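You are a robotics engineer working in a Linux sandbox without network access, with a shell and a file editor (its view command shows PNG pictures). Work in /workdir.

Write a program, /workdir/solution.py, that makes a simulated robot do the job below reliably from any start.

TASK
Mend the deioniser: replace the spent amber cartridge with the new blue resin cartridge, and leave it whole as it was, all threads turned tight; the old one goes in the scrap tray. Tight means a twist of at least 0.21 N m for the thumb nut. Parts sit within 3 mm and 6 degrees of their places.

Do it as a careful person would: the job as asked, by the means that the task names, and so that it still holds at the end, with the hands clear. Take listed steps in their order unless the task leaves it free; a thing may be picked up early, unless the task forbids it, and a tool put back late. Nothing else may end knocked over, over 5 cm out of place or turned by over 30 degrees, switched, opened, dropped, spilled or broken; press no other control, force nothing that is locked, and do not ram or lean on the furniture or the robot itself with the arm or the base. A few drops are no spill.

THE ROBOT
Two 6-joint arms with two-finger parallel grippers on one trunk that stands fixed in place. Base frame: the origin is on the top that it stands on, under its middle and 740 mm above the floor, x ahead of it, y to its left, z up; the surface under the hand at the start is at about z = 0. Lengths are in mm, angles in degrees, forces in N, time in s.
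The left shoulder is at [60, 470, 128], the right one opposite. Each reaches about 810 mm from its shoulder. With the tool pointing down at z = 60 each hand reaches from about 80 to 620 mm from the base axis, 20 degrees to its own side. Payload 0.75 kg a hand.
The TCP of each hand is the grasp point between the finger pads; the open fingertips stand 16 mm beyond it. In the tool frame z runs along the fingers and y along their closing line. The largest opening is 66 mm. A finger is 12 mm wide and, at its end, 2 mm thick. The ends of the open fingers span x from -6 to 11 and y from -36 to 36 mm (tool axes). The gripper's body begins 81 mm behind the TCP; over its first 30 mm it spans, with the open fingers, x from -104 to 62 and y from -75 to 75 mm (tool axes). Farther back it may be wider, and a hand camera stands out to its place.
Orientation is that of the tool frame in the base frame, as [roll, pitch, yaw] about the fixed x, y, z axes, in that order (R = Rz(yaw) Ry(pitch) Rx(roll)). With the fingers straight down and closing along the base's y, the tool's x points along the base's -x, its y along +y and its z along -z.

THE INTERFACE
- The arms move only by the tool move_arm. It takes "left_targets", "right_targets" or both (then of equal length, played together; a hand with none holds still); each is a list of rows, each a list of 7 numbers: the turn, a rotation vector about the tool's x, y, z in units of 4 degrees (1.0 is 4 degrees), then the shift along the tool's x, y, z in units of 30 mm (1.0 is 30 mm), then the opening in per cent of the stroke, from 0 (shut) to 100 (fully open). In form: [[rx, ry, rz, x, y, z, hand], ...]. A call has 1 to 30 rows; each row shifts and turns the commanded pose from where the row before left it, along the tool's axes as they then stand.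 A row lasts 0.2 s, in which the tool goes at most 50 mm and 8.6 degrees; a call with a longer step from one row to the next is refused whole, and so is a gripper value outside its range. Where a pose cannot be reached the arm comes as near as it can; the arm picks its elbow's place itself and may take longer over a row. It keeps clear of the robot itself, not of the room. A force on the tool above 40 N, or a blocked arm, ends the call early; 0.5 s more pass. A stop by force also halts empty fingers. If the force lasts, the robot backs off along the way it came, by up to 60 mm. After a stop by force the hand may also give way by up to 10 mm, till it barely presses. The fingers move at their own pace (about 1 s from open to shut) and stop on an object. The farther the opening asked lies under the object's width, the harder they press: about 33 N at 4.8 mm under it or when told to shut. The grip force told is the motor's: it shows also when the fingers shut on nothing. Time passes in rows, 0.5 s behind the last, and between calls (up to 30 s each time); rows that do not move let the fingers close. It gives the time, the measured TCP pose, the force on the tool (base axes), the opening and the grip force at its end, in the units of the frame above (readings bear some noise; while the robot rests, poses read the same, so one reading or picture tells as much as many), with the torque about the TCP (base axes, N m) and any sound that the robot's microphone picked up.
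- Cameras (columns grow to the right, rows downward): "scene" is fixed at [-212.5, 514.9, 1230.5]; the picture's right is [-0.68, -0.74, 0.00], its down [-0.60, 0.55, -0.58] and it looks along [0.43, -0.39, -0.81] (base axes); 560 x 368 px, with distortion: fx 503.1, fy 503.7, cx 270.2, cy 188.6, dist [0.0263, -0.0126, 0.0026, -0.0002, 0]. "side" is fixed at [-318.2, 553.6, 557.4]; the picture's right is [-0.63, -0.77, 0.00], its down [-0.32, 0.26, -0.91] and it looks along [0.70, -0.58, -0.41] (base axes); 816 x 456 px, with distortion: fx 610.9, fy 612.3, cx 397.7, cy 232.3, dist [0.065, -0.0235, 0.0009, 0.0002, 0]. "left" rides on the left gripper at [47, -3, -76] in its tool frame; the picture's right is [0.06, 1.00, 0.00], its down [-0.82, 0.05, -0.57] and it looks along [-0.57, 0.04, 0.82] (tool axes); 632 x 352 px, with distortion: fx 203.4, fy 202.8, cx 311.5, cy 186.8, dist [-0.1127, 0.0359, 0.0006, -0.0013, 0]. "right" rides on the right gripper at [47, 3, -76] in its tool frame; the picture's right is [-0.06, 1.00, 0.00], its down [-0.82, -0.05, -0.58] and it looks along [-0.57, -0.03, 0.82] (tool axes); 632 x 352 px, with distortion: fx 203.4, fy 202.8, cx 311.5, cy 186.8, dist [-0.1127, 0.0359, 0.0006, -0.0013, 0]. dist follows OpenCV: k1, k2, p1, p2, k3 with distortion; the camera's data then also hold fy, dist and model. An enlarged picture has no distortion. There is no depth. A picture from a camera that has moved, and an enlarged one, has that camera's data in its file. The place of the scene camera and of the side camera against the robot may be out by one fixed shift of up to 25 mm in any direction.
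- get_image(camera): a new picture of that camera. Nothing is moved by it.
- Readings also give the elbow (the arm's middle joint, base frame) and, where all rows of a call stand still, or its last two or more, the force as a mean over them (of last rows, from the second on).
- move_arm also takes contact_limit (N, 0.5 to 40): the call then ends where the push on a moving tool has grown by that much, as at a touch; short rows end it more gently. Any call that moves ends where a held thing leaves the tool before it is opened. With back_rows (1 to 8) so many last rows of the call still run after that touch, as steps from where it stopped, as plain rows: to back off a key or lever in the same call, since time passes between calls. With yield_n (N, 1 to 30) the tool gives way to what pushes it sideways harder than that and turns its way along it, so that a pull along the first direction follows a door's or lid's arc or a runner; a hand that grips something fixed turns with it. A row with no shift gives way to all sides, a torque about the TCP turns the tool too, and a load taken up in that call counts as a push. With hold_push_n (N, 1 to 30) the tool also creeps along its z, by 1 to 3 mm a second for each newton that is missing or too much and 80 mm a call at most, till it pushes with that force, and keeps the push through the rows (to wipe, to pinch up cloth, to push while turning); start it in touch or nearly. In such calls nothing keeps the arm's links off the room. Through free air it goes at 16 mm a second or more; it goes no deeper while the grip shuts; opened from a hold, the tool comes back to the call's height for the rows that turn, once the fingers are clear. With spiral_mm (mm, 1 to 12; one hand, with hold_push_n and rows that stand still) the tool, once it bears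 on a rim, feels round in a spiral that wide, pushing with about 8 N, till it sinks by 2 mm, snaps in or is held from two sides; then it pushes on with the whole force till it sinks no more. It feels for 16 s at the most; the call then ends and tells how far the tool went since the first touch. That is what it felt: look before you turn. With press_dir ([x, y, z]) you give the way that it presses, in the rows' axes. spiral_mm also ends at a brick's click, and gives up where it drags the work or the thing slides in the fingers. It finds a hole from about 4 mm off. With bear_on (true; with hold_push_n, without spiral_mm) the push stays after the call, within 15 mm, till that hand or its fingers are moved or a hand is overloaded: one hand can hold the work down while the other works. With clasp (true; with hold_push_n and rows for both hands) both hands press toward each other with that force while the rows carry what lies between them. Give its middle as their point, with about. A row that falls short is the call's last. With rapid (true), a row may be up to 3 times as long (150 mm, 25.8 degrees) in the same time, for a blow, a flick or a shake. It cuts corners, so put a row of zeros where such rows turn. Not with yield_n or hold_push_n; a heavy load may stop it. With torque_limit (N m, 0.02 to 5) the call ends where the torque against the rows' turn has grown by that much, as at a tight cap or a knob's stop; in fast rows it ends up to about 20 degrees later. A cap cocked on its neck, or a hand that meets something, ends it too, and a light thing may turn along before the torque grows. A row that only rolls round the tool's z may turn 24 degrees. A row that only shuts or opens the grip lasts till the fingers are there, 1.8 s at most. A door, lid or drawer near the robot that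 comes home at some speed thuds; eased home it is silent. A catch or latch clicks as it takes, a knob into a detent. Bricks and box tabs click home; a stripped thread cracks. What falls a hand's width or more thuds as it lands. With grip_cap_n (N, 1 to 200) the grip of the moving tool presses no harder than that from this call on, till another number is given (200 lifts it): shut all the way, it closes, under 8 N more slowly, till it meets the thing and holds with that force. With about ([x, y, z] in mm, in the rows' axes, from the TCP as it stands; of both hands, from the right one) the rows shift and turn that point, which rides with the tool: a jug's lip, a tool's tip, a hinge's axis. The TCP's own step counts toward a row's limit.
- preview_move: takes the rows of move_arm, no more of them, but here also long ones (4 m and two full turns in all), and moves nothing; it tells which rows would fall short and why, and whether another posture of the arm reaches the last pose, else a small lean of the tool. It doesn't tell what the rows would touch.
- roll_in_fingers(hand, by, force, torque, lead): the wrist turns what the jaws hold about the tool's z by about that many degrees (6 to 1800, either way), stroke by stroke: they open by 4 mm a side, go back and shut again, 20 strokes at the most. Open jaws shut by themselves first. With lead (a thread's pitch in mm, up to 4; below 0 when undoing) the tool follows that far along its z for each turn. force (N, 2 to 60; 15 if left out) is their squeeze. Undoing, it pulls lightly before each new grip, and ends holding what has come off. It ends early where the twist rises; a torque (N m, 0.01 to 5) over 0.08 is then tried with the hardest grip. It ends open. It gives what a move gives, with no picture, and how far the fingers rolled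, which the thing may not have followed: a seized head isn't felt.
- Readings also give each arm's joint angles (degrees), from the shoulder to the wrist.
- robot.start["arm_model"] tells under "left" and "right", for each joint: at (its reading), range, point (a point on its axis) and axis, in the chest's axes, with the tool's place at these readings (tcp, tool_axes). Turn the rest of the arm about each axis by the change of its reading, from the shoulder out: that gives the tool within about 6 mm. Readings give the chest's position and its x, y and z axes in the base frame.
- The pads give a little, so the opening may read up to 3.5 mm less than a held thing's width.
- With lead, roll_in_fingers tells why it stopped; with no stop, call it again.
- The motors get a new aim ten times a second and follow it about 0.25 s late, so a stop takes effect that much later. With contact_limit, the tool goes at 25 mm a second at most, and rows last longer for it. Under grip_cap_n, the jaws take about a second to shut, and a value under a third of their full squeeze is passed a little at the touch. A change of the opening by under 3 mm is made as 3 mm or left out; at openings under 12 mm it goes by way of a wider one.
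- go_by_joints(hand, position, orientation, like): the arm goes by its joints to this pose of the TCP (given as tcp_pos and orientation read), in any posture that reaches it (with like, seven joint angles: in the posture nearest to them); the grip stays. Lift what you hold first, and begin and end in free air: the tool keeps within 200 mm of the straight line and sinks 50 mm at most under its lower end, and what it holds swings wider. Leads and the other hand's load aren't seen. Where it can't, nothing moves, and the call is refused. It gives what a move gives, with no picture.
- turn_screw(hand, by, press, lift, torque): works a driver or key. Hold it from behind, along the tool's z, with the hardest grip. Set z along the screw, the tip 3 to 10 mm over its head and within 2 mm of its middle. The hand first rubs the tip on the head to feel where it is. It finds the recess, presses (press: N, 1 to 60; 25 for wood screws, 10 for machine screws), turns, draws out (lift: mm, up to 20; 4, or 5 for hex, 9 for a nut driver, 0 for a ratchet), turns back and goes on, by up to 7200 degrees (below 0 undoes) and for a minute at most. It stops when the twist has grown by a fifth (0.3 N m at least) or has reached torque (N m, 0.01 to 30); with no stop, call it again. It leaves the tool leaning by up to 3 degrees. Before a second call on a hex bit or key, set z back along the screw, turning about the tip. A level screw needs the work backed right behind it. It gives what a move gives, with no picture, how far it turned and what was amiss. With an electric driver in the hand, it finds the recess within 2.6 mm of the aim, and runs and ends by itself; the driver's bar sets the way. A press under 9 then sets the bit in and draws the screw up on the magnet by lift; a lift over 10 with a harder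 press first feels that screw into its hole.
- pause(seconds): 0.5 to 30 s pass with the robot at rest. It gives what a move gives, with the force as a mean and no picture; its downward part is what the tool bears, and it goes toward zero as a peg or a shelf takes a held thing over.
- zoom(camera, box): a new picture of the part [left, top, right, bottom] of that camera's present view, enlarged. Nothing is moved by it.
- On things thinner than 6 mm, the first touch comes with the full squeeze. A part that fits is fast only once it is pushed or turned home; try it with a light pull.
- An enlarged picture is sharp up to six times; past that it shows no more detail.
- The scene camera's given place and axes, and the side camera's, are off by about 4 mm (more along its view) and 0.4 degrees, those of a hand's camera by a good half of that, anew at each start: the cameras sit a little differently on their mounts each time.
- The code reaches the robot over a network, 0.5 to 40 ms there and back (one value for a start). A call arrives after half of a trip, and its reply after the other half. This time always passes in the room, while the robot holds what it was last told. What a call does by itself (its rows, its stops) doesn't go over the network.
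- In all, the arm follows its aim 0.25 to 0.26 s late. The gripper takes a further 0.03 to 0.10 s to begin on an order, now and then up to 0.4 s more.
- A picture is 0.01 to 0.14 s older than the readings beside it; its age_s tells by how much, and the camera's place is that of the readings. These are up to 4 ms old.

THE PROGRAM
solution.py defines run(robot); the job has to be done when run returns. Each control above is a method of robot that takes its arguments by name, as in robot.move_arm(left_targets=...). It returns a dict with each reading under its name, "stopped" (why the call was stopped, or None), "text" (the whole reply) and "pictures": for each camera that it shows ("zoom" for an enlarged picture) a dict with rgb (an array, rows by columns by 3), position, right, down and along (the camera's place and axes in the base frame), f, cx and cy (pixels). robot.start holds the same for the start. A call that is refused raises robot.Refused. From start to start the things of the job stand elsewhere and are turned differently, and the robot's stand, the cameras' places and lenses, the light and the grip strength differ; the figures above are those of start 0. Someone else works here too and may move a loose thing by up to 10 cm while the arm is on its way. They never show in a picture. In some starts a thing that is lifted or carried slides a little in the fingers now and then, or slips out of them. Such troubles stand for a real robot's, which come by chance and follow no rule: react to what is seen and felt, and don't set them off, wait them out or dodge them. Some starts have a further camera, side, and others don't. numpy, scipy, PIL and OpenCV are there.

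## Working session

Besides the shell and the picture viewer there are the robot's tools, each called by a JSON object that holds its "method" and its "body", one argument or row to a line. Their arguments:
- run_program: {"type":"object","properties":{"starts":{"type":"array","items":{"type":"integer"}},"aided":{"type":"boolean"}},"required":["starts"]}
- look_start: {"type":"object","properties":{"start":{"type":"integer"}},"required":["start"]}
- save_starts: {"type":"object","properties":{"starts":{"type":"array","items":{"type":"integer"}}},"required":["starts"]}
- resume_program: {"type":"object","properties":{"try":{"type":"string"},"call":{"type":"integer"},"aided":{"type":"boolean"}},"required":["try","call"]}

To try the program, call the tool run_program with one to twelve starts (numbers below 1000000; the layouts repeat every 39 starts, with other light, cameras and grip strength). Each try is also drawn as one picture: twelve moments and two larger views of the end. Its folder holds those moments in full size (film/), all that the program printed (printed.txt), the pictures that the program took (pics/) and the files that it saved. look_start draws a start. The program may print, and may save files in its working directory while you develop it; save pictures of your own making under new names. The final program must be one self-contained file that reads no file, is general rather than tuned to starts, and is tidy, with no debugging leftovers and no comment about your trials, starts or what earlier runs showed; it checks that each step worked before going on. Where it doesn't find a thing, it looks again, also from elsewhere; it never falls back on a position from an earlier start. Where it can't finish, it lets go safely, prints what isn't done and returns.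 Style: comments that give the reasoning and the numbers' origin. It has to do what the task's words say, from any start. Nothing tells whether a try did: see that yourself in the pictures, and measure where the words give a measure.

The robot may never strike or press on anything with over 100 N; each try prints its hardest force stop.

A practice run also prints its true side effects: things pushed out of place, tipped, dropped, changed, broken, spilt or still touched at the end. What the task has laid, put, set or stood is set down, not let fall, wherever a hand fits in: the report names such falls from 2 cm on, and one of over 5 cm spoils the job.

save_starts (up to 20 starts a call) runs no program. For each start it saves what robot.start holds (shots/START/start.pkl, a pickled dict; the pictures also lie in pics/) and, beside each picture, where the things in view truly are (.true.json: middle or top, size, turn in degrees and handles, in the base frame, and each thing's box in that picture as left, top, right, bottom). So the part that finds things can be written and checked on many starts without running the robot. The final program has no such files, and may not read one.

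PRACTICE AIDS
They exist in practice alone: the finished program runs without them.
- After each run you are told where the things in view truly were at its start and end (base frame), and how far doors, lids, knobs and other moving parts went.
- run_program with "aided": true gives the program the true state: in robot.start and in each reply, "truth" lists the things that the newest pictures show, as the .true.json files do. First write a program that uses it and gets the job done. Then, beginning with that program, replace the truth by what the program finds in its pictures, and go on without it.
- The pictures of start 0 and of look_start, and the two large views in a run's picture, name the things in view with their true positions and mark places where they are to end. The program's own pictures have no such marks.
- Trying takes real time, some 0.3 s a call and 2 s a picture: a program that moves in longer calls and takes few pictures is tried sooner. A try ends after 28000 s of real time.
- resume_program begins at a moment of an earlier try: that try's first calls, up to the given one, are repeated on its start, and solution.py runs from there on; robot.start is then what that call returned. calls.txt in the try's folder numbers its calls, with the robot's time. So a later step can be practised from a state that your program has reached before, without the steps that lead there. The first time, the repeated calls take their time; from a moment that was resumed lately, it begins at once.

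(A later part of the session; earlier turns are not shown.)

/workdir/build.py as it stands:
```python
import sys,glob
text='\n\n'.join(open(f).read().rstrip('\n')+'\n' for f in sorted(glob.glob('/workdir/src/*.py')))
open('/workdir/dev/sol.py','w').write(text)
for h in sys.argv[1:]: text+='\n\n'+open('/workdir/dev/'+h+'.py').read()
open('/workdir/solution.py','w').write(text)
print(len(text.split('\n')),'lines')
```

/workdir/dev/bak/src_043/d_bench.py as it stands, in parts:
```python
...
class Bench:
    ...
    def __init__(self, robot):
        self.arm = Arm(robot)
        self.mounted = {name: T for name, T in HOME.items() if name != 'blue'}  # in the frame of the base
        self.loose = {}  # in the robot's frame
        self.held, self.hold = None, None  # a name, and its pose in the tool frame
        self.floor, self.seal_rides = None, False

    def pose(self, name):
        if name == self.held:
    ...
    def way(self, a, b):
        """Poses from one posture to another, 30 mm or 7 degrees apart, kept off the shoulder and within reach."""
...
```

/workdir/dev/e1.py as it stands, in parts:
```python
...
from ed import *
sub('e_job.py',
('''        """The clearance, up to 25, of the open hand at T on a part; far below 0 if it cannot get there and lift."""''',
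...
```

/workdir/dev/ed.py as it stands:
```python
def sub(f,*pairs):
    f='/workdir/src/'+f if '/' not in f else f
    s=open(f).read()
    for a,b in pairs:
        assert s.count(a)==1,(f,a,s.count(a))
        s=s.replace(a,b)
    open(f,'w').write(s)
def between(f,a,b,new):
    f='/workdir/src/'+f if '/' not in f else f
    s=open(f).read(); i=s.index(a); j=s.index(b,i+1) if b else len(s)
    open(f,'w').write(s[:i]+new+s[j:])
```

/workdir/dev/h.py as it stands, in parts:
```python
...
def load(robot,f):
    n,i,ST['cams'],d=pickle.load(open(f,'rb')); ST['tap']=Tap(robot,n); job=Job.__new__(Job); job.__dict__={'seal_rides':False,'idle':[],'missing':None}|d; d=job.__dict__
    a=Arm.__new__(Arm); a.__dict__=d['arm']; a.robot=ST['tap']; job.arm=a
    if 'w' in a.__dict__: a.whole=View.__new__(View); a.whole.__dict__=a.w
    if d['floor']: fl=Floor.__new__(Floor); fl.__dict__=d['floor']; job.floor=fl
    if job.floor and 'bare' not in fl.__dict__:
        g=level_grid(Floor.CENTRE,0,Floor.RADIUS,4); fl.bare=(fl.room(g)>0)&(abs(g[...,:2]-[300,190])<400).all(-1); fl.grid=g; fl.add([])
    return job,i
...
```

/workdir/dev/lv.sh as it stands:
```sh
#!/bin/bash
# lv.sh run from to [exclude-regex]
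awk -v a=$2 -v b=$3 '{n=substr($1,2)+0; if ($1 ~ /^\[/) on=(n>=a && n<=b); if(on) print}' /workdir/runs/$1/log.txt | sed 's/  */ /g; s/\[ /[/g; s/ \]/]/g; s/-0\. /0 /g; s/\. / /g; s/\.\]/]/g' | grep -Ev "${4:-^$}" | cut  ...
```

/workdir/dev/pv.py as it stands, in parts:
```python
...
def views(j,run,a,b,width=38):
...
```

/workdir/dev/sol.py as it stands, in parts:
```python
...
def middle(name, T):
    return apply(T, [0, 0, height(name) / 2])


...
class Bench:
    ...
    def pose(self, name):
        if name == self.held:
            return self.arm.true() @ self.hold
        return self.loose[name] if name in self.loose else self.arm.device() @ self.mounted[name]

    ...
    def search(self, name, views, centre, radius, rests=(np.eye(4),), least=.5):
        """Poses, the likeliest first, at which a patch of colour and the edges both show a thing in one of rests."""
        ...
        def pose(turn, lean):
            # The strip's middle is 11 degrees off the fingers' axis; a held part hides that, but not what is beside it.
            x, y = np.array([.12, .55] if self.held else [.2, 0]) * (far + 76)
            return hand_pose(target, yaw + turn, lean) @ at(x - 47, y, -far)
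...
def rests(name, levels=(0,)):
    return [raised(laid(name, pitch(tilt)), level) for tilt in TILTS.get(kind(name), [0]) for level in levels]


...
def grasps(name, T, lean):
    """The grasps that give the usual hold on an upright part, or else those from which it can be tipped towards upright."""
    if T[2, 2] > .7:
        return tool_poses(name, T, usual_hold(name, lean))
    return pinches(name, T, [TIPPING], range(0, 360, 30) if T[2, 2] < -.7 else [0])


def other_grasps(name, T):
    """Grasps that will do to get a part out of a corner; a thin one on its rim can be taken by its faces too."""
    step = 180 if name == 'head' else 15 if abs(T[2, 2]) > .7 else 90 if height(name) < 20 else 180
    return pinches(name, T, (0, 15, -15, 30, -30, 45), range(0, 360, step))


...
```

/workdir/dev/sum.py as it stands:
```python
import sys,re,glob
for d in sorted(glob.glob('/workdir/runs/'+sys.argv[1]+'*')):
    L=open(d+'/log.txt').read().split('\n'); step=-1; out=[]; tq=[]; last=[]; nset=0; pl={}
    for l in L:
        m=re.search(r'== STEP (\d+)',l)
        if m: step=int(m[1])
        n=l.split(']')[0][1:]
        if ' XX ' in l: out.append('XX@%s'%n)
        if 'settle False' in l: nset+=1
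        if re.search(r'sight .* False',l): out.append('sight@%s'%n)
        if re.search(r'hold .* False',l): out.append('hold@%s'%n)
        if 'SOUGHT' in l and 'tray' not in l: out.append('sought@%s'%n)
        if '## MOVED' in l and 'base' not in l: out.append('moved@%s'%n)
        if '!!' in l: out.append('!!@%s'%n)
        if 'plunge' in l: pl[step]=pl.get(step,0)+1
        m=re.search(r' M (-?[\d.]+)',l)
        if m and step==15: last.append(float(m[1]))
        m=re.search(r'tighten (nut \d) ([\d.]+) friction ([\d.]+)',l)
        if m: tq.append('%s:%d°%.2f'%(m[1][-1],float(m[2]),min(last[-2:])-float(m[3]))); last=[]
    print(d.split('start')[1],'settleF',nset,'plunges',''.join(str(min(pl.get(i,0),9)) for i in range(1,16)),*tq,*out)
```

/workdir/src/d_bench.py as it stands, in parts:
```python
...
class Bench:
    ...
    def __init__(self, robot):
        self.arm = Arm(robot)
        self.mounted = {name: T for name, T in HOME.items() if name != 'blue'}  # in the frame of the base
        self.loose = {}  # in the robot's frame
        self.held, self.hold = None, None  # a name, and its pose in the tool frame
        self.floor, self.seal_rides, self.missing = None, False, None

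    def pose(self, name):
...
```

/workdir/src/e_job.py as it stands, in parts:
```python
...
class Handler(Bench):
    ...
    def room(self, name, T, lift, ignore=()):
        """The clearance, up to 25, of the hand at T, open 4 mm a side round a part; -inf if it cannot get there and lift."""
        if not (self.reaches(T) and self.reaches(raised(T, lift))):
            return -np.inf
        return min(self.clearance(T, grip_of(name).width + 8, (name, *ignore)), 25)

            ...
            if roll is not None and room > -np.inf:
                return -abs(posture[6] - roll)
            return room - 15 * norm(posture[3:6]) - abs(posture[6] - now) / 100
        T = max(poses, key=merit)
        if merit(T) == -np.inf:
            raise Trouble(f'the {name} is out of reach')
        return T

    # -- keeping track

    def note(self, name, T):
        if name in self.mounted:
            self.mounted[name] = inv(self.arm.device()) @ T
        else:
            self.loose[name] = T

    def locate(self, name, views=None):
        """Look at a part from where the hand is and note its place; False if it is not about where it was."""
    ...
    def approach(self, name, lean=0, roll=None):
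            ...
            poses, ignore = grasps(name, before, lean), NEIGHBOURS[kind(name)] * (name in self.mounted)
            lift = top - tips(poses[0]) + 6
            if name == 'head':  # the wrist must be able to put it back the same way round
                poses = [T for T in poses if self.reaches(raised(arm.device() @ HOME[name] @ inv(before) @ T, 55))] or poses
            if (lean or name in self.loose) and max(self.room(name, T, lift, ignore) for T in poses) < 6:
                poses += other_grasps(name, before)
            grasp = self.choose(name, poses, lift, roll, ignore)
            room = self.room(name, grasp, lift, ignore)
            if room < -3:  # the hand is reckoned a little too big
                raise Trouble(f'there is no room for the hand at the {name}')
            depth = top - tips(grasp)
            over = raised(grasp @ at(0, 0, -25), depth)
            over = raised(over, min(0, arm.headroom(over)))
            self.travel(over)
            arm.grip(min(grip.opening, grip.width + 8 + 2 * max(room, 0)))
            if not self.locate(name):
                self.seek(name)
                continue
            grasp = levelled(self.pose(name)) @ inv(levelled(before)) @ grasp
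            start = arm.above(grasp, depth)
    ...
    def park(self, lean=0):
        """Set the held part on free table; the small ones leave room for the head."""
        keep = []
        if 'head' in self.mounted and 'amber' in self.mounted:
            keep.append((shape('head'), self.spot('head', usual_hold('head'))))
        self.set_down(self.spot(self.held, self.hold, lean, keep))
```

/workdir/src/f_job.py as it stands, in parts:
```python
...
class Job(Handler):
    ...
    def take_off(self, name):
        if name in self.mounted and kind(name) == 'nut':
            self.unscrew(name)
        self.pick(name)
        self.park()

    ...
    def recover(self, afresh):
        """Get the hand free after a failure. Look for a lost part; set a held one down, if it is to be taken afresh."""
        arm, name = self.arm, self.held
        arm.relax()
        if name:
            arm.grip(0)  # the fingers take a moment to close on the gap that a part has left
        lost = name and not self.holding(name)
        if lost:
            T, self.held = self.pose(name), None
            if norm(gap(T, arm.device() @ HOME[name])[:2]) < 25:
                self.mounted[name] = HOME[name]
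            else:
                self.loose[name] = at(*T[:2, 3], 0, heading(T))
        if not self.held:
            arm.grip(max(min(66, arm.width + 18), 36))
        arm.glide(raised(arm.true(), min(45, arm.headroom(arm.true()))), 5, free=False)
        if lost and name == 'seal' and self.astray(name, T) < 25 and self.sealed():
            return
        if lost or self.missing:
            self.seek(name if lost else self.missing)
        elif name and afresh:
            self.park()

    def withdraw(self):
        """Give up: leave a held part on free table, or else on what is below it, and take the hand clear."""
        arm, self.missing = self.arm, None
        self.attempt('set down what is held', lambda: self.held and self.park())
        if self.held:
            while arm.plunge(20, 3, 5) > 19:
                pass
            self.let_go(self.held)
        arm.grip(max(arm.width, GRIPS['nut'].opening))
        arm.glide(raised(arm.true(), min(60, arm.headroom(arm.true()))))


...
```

```bash
cd /workdir; python - <<'E'
import sys; sys.path.insert(0,'dev')
from ed import *
sub('e_job.py',("""            if room < -3:  # the hand is reckoned a little too big
                raise""","""            if room < -3:  # the hand is reckoned a little too big
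                self.hindrance = next((other for other in self.loose if other not in (name, 'tray', 'amber')
                                       and max(self.room(name, T, lift, (other, *ignore)) for T in poses) > -3), None)
                raise"""))
sub('d_bench.py',("        self.floor, self.seal_rides, self.missing = None, False, None\n",
"        self.floor, self.seal_rides = None, False\n        self.missing = self.hindrance = None  # a part that is being looked for; one that lies in the hand's way\n"))
sub('f_job.py',("""        elif name and afresh:
            self.park()
""","""        elif name and afresh:
            self.park()
        if self.hindrance:
            name, self.hindrance = self.hindrance, None
            self.take_off(name)
"""),("arm, self.missing = self.arm, None\n","arm, self.missing, self.hindrance = self.arm, None, None\n"),
('''"""Get the hand free after a failure. Look for a lost part; set a held one down, if it is to be taken afresh."""''',
'''"""Get the hand free after a failure, look for a lost part and move one that is in the way.

        A held part is set down if it is to be taken afresh.
        """'''))
sub('/workdir/dev/h.py',("'missing':None}","'missing':None,'hindrance':None}"))
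E
echo '{"draw":0,"resume":"064_start65/step08.pkl","last":10}' > dev/cfg.json; python build.py h
```

```text
1924 lines
```

{"method": "resume_program", "body": {
  "try": "064_start65",
  "call": 353,
  "aided": true
}}

```text
start 65: the program ran to its end; ended at 536 s after 65 calls; force stops 0; side effects: none; picture: runs/072_start65/film.png
truly, at the start (base frame, mm): deioniser base middle [214.0, 224.0, 67.0], turned -136.0 degrees; carbon cartridge middle [255.0, 264.0, 64.0], turned -136.0 degrees; blue resin cartridge middle [390.0, 232.0, 42.0], turned 31.0 degrees; fine filter cartridge middle [172.0, 183.0, 64.0], turned -136.0 degrees; deioniser head middle [214.0, 224.0, 105.0], turned -136.0 degrees; pressure sleeve middle [285.0, 294.0, 118.0], turned -136.0 degrees; pressure sleeve middle [142.0, 154.0, 118.0], turned -136.0 degrees; thumb nut middle [285.0, 294.0, 131.0], turned -136.0 degrees; thumb nut middle [142.0, 154.0, 131.0], turned -136.0 degrees; spent amber cartridge middle [214.0, 224.0, 64.0], turned -136.0 degrees; spent tray top [232.0, -65.0, 4.0], turned -86.0 degrees; sonde body middle [340.0, -480.0, 38.0], turned -90.0 degrees; sealing ring middle [215.0, -480.0, 16.0], turned -90.0 degrees; battery middle [248.0, -355.0, 30.0], turned -90.0 degrees; seal rest middle [215.0, -480.0, 7.0], turned -90.0 degrees; battery middle [202.0, -355.0, 30.0], turned -90.0 degrees
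truly, at the end (base frame, mm): deioniser base middle [214.0, 224.0, 67.0], turned -136.0 degrees; carbon cartridge middle [255.0, 264.0, 64.0], turned -136.0 degrees; cartridge seal middle [255.0, 264.0, 95.0], turned -136.0 degrees; blue resin cartridge middle [214.0, 224.0, 64.0], turned -40.0 degrees; cartridge seal middle [214.0, 225.0, 95.0], turned 164.0 degrees; fine filter cartridge middle [172.0, 184.0, 64.0], turned -136.0 degrees; cartridge seal middle [172.0, 184.0, 95.0], turned -136.0 degrees; deioniser head middle [215.0, 80.0, 8.0], turned -150.0 degrees; pressure sleeve middle [320.0, 436.0, 5.0], turned -104.0 degrees; pressure sleeve middle [84.0, 243.0, 5.0], turned 136.0 degrees; thumb nut middle [369.0, 376.0, 8.0], turned 159.0 degrees; thumb nut middle [29.0, 138.0, 8.0], turned -76.0 degrees; spent amber cartridge middle [194.0, -55.0, 46.0], turned -160.0 degrees; spent tray top [232.0, -65.0, 4.0], turned -86.0 degrees; sonde body middle [340.0, -480.0, 38.0], turned -90.0 degrees; scrap tray middle [232.0, -65.0, 12.0], turned -86.0 degrees
Trying to put in the blue cartridge: stopped in row 7 (left hand): the held thing left the tool; the commanded pose is now the measured one.
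9@416 10@418 real 42 s cpu 6
```

```bash
cd /workdir; dev/lv.sh 072_start65 364 600 "settle|plunge|sight" | head -80
```

```text
[364] ex blue [0 1.3 -0.1 0 -0.3 -0] sc 0.79/306 L0.68 
[366] ex blue [0.2 -0.1 0.7 0 0.1 0] sc 0.86/331 L0.80 
[366] hold blue [2.6 0 61.4] [-0.3 -0.2] True
[367] !! stopped in row 7 (left hand): the held thing left the tool; the commanded pose is now the measured one ['stopped in row 7 (left hand): the held thing left the to
[367] XX g put_on fit_over g travel follow_ follow g send <run_path>.Trouble: stopped in row 7 (left hand): the held thing left the tool; the commanded pose is now the me
[368] TRUTH deioniser [214 224 67] y-136 t0| carbon ca [255 264 64] y-136 t0| cartridge [255 264 95] y-136 t0| blue resi [321 235 42] y21 t0| cartridge [321 235 76] y-135
[370] grip 0 None w 0.0 18.0 dev [-65 62.3 179.7]
[373] travel [259.2 266.5 222] roll 0 r 284 err [-1.7 3.9 3.8 -0.3 -0.5 -0.4]
[375] search blue [(array([318.9, 230.5]), 0)]
[376] travel [302.8 245.5 171.5] roll 0 r 330 err [0.5 0.2 1.7 -0.4 -0.4 -0.5]
[378] search blue [(array([318.9, 230.2]), 0)]
[378] SOUGHT blue [318.9 230.2 0] False
[379] travel [319.9 228.4 117.4] roll -17 r 354 err [-0.9 1.3 -0.6 0 -0.1 -0]
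[382] ex blue [-0.7 0.3 0 0 0 0] sc 0.66/336 L0.62 
[388] grip 0 25 w 38.6 22.0 dev [-84.6 69.4 60.8]
[390] ex blue [0.3 -0.3 -0.1 -0.2 -0.2 -0] sc 0.87/328 L0.83 
[392] ex blue [0.2 0.1 -0.3 0 -0.1 0] sc 0.91/343 L0.86 
[392] hold blue [1.3 0.7 61.3] [0.7 -0.4] True
[393] travel [209.5 219.4 109.3] roll -62 r 291 err [-0.7 -1.4 -0.1 -0.2 0.3 -0.2]
[395] ex blue [-0.4 0.3 -1 0.1 -0.2 -0] sc 0.79/373 L0.75 
[395] hold blue [1.5 0.3 62.4] [0.5 -0.5] True
[411] press_home -0.6
[416] ex blue [0.3 0.2 0.6 -0.1 0 -0] sc 0.92/428 L0.89 
[416] seated blue True [-0.4 0.1 0.6 0.1 0 -0]
[416] == STEP 9 move_seal
[418] ex blue [0 0 0 0 0 0] sc 0.98/331 L0.96 
[418] ex seal [0.2 0.9 1.7 -0.7 0.4 -0] sc 0.96/120 L0.92 
```

```bash
cd /workdir; python -c "
import pickle
print(pickle.load(open('/workdir/runs/064_start65/step101.pkl','rb'))[0])"; echo '{"draw":0,"resume":"064_start65/step101.pkl","first":8,"last":10}' > dev/cfg.json
```

```text
366
```

{"method": "resume_program", "body": {
  "try": "064_start65",
  "call": 366,
  "aided": true
}}

```text
start 65: the program ran to its end; ended at 550 s after 62 calls; force stops 3, the hardest at 57 N; side effects: none; picture: runs/073_start65/film.png
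truly, at the start (base frame, mm): deioniser base middle [214.0, 224.0, 67.0], turned -136.0 degrees; carbon cartridge middle [255.0, 264.0, 64.0], turned -136.0 degrees; blue resin cartridge middle [390.0, 232.0, 42.0], turned 31.0 degrees; fine filter cartridge middle [172.0, 183.0, 64.0], turned -136.0 degrees; deioniser head middle [214.0, 224.0, 105.0], turned -136.0 degrees; pressure sleeve middle [285.0, 294.0, 118.0], turned -136.0 degrees; pressure sleeve middle [142.0, 154.0, 118.0], turned -136.0 degrees; thumb nut middle [285.0, 294.0, 131.0], turned -136.0 degrees; thumb nut middle [142.0, 154.0, 131.0], turned -136.0 degrees; spent amber cartridge middle [214.0, 224.0, 64.0], turned -136.0 degrees; spent tray top [232.0, -65.0, 4.0], turned -86.0 degrees; sonde body middle [340.0, -480.0, 38.0], turned -90.0 degrees; sealing ring middle [215.0, -480.0, 16.0], turned -90.0 degrees; battery middle [248.0, -355.0, 30.0], turned -90.0 degrees; seal rest middle [215.0, -480.0, 7.0], turned -90.0 degrees; battery middle [202.0, -355.0, 30.0], turned -90.0 degrees
truly, at the end (base frame, mm): deioniser base middle [214.0, 224.0, 67.0], turned -136.0 degrees; carbon cartridge middle [255.0, 264.0, 64.0], turned -136.0 degrees; cartridge seal middle [255.0, 264.0, 95.0], turned -136.0 degrees; blue resin cartridge middle [214.0, 224.0, 64.0], turned -22.0 degrees; cartridge seal middle [214.0, 225.0, 95.0], turned -159.0 degrees; fine filter cartridge middle [172.0, 184.0, 64.0], turned -136.0 degrees; cartridge seal middle [172.0, 184.0, 95.0], turned -136.0 degrees; deioniser head middle [215.0, 80.0, 8.0], turned -150.0 degrees; pressure sleeve middle [53.0, 242.0, 5.0], turned 92.0 degrees; thumb nut middle [369.0, 376.0, 8.0], turned 159.0 degrees; thumb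 nut middle [29.0, 138.0, 8.0], turned -76.0 degrees; spent amber cartridge middle [194.0, -55.0, 46.0], turned -160.0 degrees; spent tray top [232.0, -65.0, 4.0], turned -86.0 degrees; sonde body middle [340.0, -480.0, 38.0], turned -90.0 degrees; sealing ring middle [215.0, -480.0, 16.0], turned -90.0 degrees; battery middle [248.0, -355.0, 30.0], turned -90.0 degrees
Trying to put in the blue cartridge: stopped in row 7 (left hand): the force on the tool passed its limit at 40 N (the readings are from after the stop); the commanded pose is now the measured one.
Trying to put in the blue cartridge: stopped in row 3 (left hand): the force on the tool passed its limit at 57 N (the readings are from after the stop); the commanded pose is now the measured one.
Trying to put in the blue cartridge: stopped in row 2 (left hand): the force on the tool passed its limit at 42 N (the readings are from after the stop); the commanded pose is now the measured one.
9@426 10@428 real 51 s cpu 7
```

```bash
cd /workdir; dev/lv.sh 073_start65 364 700 "settle|plunge|sight" | head -80
```

```text
[366] == STEP 8 put_on blue
[367] !! stopped in row 7 (left hand): the force on the tool passed its limit at 40 N (the readings are from after the stop); the commanded pose is now the measured one [
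[367] XX g put_on fit_over g travel follow_ follow g send <run_path>.Trouble: stopped in row 7 (left hand): the force on the tool passed its limit at 40 N (the readings a
[368] TRUTH deioniser [214 224 67] y-136 t0| carbon ca [255 264 64] y-136 t0| cartridge [255 264 95] y-136 t0| blue resi [128 241 42] y-19 t0| cartridge [128 240 73] y-16
[369] !! stopped in row 3 (left hand): the force on the tool passed its limit at 57 N (the readings are from after the stop); the commanded pose is now the measured one [
[370] !! stopped in row 2 (left hand): the force on the tool passed its limit at 42 N (the readings are from after the stop); the commanded pose is now the measured one [
[372] grip 0 None w 39.0 22.8 dev [113.6 -105.4 35.1]
[374] travel [353.5 179.1 81.8] roll -90 r 413 err [25.7 29.7 -18.5 5.7 1.8 5.7]
[375] ex blue [0 -0.1 -1.2 -0.5 0.5 -0.1] sc 0.12/47 L0.09 of 8 first 0.12 total None
[375] ex blue [0.5 0.1 1.3 -6.8 8 -0.8] sc 0.23/88 L0.18 of 8 first 0.13 total None
[375] hold blue [4.9 0.3 61.8] [-1 -0.5] False
[395] travel [324.5 148.7 117.4] roll -91 r 416 err [0.3 3.5 1.6 -0.2 0.4 -0.4]
[398] ex blue [3.6 -3.9 0 -0.2 0.1 0] sc 0.80/406 L0.74 
[404] grip 0 25 w 39.0 22.6 dev [-31.8 136.9 62.9]
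[406] ex blue [0 0.3 -0.1 -0.2 0.1 0] sc 0.82/313 L0.78 
[408] ex blue [-0.2 0.2 0 -0.1 0.1 0] sc 0.87/331 L0.83 
[408] hold blue [2.1 -0.5 63.1] [0.5 -0] True
[409] travel [209.2 218.8 111] roll -77 r 292 err [-3.6 -4.1 6 -0.5 1.2 0]
[411] ex blue [-0.1 0 -0.3 0.1 0.1 0] sc 0.79/343 L0.72 
[411] hold blue [2 -0.7 63.4] [0.5 0.2] True
[421] press_home 0.8
[426] ex blue [0.1 0.3 0.6 -0.1 0.1 0] sc 0.92/409 L0.90 
[426] seated blue True [-0.2 -0.1 0.6 0 -0.1 0]
[426] == STEP 9 move_seal
[428] ex blue [0 0.1 0 0 0 -0] sc 0.97/322 L0.95 
[428] ex seal [0.5 1 1.7 -0.4 0.7 -0] sc 0.97/116 L0.94 
```

```bash
cd /workdir; python build.py h >/dev/null; ls runs/064_start65/pics | grep png | tail -22 | tr '\n' ' '; cat > dev/t13.py <<'E'
from pv import *
j=load('/workdir/runs/064_start65/step102.pkl'); j.hindrance=None
fs=sorted(glob.glob('/workdir/runs/064_start65/pics/*.png'))
ns=[int(os.path.basename(f).split('_')[0]) for f in fs if 'zoom' in f][-2:]
V=views(j,'064_start65',ns[0]-1,ns[1],36)
for n,v in V.items():
    if v.zoom>1:
        r=j.search('blue',[v],np.array([290.,170]),43,rests('blue',[0]),.6)
        print(n,[(middle('blue',T),T[:3,2]*100) for T in r[:3]])
j.loose['blue']=T=r[0]
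poses=grasps('blue',T,0)+other_grasps('blue',T)
print([round(j.room('blue',P,50),1) for P in poses]); print([round(j.room('blue',P,50,['head']),1) for P in poses])
E
cd dev; python t13.py
```

```text
368_left.png 369_zoom.png 378_zoom.png 380_zoom.png 382_left.png 384_zoom.png 393_left.png 394_zoom.png 398_left.png 399_zoom.png 405_zoom.png 407_zoom.png 409_scene.png 415_left.png 416_zoom.png 418_left.png 419_zoom.png 420_scene.png 424_scene.png 428_scene.png 432_scene.png 436_scene.png 416 [(array([286., 165.,  20.]), array([-93., -36.,   0.])), (array([286., 165.,  20.]), array([-94., -34.,   0.])), (array([298., 169.,  20.]), array([93., 37.,  0.]))]
419 [(array([285., 165.,  20.]), array([-93., -36.,   0.])), (array([285., 165.,  20.]), array([-93., -35.,   0.])), (array([298., 169.,  20.]), array([93., 36.,  0.]))]
[np.float64(-11.7), np.float64(-6.0), np.float64(-6.0), np.float64(-4.7), np.float64(-5.9), np.float64(-5.9), np.float64(-4.7), np.float64(-1.0), np.float64(-6.0), np.float64(-6.0), np.float64(-14.1), np.float64(-10.6), np.float64(-5.9)]
[np.float64(-11.7), np.float64(15.1), np.float64(12.7), np.float64(16.2), np.float64(16.8), np.float64(16.5), np.float64(-3.3), np.float64(1.4), np.float64(21.4), np.float64(8.9), np.float64(-14.1), np.float64(-10.6), np.float64(15.9)]
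```

```bash
cd /workdir; python - <<'E'
import sys; sys.path.insert(0,'dev')
from ed import *
sub('e_job.py',("""            if room < -3:  # the hand is reckoned a little too big
                self.hindrance = next((other for other in self.loose if other not in (name, 'tray', 'amber')
                                       and max(self.room(name, T, lift, (other, *ignore)) for T in poses) > -3), None)
                raise""","""            if room < 2 and name in self.loose:
                self.hindrance = self.in_the_way(name)
            if room < -3 or self.hindrance:  # the hand is reckoned a little too big
                raise"""),
("""    # -- keeping track
""","""    def in_the_way(self, name):
        \"\"\"A loose part that takes much of the hand's room at another, and can itself be taken; or None.\"\"\"
        def most(name, *ignore):
            T = self.pose(name)
            return max(self.room(name, P, 40, ignore) for P in grasps(name, T, 0) + other_grasps(name, T))
        enough = max(most(name) + 8, 0)
        return next((other for other in self.loose if other not in (name, 'tray', 'amber')
                     and most(name, other) > enough and most(other) > 6), None)

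    # -- keeping track
"""))
E
python build.py h; cat >> dev/t13.py <<'E'
t=time.time(); print(j.in_the_way('blue'),time.time()-t)
E
cd dev; python t13.py | tail -1; cat x6.py
```

```text
1933 lines
head 0.40682244300842285
def extra(job):
    arm=job.arm
    for name,z,tilt in CFG['tips']:
        log('== TIP',name)
        def topple():
            job.pick(name)
            S=job.spot(name,job.hold)
            P=[T for T in [hand_pose([*S[:2,3],z],yaw,tilt) for yaw in range(0,360,15)] if job.reaches(T)]
            job.travel(max(P,key=lambda T:job.clearance(T,66,(name,))))
            arm.grip(66); arm.play([arm.command]*5); tr(TN[kind(name)])
        job.attempt('topple',topple)
        def again():
            if job.held and arm.opening>0: raise Trouble('dropped')
            job.pick(name); job.park()
        def g():
            try: again()
            except Exception: log('XX',' '.join(re.findall(r'in (\w+)\n',traceback.format_exc()))+' '+traceback.format_exc().split('\n')[-2]); dump(job); raise
        print(name,job.attempt('again',g),ST['tap'].n); tr(TN[kind(name)])
```

```bash
cd /workdir; echo '{"draw":0}' > dev/cfg.json; python dev/sum.py 064; grep -n "STEP 10\|STEP 11" runs/064_start6[23]/log.txt
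```

```text
57 settleF 0 plunges 332223230333242 2:121°0.28 1:15°0.31
58 settleF 0 plunges 332223330333222 2:95°0.27 1:20°-0.06
59 settleF 1 plunges 332223290333223 2:84°0.18 1:262°0.28 2:5°0.36 XX@414 XX@455
60 settleF 1 plunges 332223230333222 2:121°0.29 1:13°0.27 sought@427
61 settleF 1 plunges 332223230333222 2:127°0.27 1:24°0.29
62 settleF 3 plunges 332223230433222 2:119°0.30 1:23°0.34
63 settleF 2 plunges 332223330533222 2:96°0.28 1:17°0.26
65 settleF 0 plunges 332223210000000 !!@366 XX@366 sought@377 XX@377 XX@381 XX@385 XX@389 XX@393
66 settleF 0 plunges 332223230333233 2:119°0.27 1:13°0.30 !!@598 XX@598 sought@609
67 settleF 3 plunges 332323330373223 2:104°0.27 1:9°0.28 !!@252 XX@252 sought@262 sought@680
68 settleF 2 plunges 332223230333222 2:113°0.28 1:16°0.21
70 settleF 1 plunges 332223230333223 2:120°0.29 1:21°0.32
runs/064_start62/log.txt:216:[390] == STEP 10 put_on head
runs/064_start62/log.txt:243:[448] == STEP 11 put_on sleeve 1
runs/064_start63/log.txt:221:[398] == STEP 10 put_on head
runs/064_start63/log.txt:254:[461] == STEP 11 put_on sleeve 1
```

```bash
cd /workdir; dev/lv.sh 064_start63 398 461; echo; dev/lv.sh 064_start62 405 448
```

```text
[398] sight [0 0 0 0 0 0] sc 0.92/976 L0.91 True 
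[398] ex blue [0.1 0 0 0 0 -0] sc 0.97/341 L0.95 
[398] ex seal [0.2 0.9 2 -0.7 -0.3 -0] sc 0.89/114 L0.79 
[398] == STEP 10 put_on head
[399] travel [80.8 204.5 63] roll -4 r 266 err [-2.8 -3.6 2.9 -0.5 0.3 -0.8]
[402] ex head [0 0 0.5 0 0 -0.1] sc 0.72/128 L0.68 
[405] settle True 2 [-0.9 0.4 0.2] [0.1 0.1 -0] 
[408] plunge 18.1 of 17.1 n3 Fz 1.2 z 20.2
[410] grip 0 40 w 41.8 32.9 dev [67.8 -117.1 21.1]
[413] ex head [-0.5 -0.3 1 0 0 -0.1] sc 0.70/95 L0.62 
[416] ex head [-0.1 0 -0.2 -0.1 0 0.1] sc 0.80/107 L0.74 
[416] hold head [8.1 -0.5 20.2] [0.1 -0.3] True
[417] travel [252.6 262.7 169.9] roll -41 r 283 err [1.4 2.4 -2.6 0.9 -0.4 0.6]
[419] ex head [-0.2 0 -0.8 -0.2 0 -0.2] sc 0.90/120 L0.87 
[419] hold head [8 -0.7 21] [0.2 -0.3] True
[419] sight [0.1 0 0 0 0 -0] sc 0.92/290 L0.87 True 
[423] settle True 3 [-0.6 0 -0.4] [-0.2 -0.4 -0.3] terr [-2.7 -6.9 -0]
[427] plunge 7.5 of 12.2 n4 Fz 8.8 z 152.7
[429] travel [252.7 262.8 170.7] roll -41 r 283 err [1.1 1.2 -0.2 0 -0.2 0]
[431] ex head [0.1 0 0.3 -1.1 0 -0.1] sc 0.93/124 L0.90 
[431] hold head [7.9 -0.6 20.7] [1.3 -0.2] True
[431] sight [0.1 -0.1 0 0 0 -0] sc 0.92/330 L0.90 True 
[432] settle True 0 [-0.1 0.2 0.6] [0 -0.3 0.1] terr [-3 -6.8 -0.2]
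[435] plunge 4.7 of 11.3 n3 Fz 9.3 z 154.1
[437] travel [252.6 262.7 170.3] roll -41 r 283 err [1.5 1.5 -0.1 -0.1 -0.1 -0.4]
[439] ex head [-0.2 0.1 -4.6 -1.3 -0.1 0.2] sc 0.78/109 L0.73 
[439] hold head [7.7 -0.9 25.3] [2.7 -0.3] True
[439] sight [0.1 -0.1 0 0 0 0] sc 0.93/340 L0.91 True 
[448] settle False 8 [0.1 0.9 0.1] [0.4 0.1 -0.2] terr [-2.6 -7.7 -1.8]
[448] settle True 0 [0.1 0.9 0.1] [0.4 0.1 -0.2] terr [-2.6 -7.7 -1.8]
[453] plunge 12.6 of 11.9 n5 Fz -0.2 z 151.2
[456] plunge 1.9 of 7.9 n2 Fz 9.8 z 123.7
[456] press_home 2.2
[461] sight [0.3 0 0.1 0 0 -0] sc 0.93/287 L0.74 True 
[461] ex head [0.1 0 0.6 -0.1 -0.1 -0.1] sc 0.99/145 L0.91 
[461] seated head True [0 0.1 0.6 0.1 -0.1 -0.1]
[461] == STEP 11 put_on sleeve 1

[405] ex head [0 -0.2 0.7 -0.1 0 -0.1] sc 0.75/104 L0.68 
[408] ex head [-0.2 0.1 0.5 0 -0.1 -0] sc 0.79/111 L0.72 
[408] hold head [2.8 -0.2 19.4] [-0.1 0.1] True
[410] travel [103.1 142 169.5] roll 155 r 330 err [4.2 -0.4 0.7 -0.3 -0.1 0.8]
[412] ex head [-0.1 0 -0.7 -0.9 0.3 0.5] sc 0.63/84 L0.55 
[412] hold head [3 -0.1 20.1] [-1.1 0.1] True
[412] sight [-0.3 -0.2 0 0 0 -0] sc 0.76/305 L0.68 True 
[421] settle False 8 [-0.2 0.5 0.1] [-0.5 0 -0.1] terr [-4.8 -4.9 -3]
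[421] settle True 0 [-0.2 0.5 0.1] [-0.5 0 -0.1] terr [-4.8 -4.9 -3]
[425] plunge 4.2 of 12.0 n4 Fz 9.4 z 155.0
[427] travel [103.2 142.5 170.3] roll 154 r 330 err [1.5 1.5 1.6 0 0.2 -0.1]
[429] ex head [-0.5 0.1 1.4 -0.7 0.1 -0.5] sc 0.80/110 L0.76 of 5 first 0.62 total [-0.5 0 -2.6]
[429] hold head [3.2 0.4 22.7] [-1.7 0.3] True
[429] sight [-0.2 -0.2 -0.1 0 0 -0] sc 0.81/315 L0.73 True 
[433] settle True 3 [-0.5 -0.3 0.2] [-0.3 0 0.1] terr [-5.7 -4.4 0.2]
[438] plunge 12.3 of 11.9 n5 Fz -1.2 z 149.4
[443] plunge 4.1 of 8.5 n4 Fz 9.2 z 120.2
[443] press_home 0.4
[448] sight [0.4 -0.1 0 0 0.1 -0] sc 0.98/235 L0.88 True 
[448] ex head [0.2 -0.1 0.5 -0.1 0.1 -0.1] sc 0.99/145 L0.85 
[448] seated head True [0.1 0.2 0.5 -0.1 -0.2 -0.1]
[448] == STEP 11 put_on sleeve 1
```

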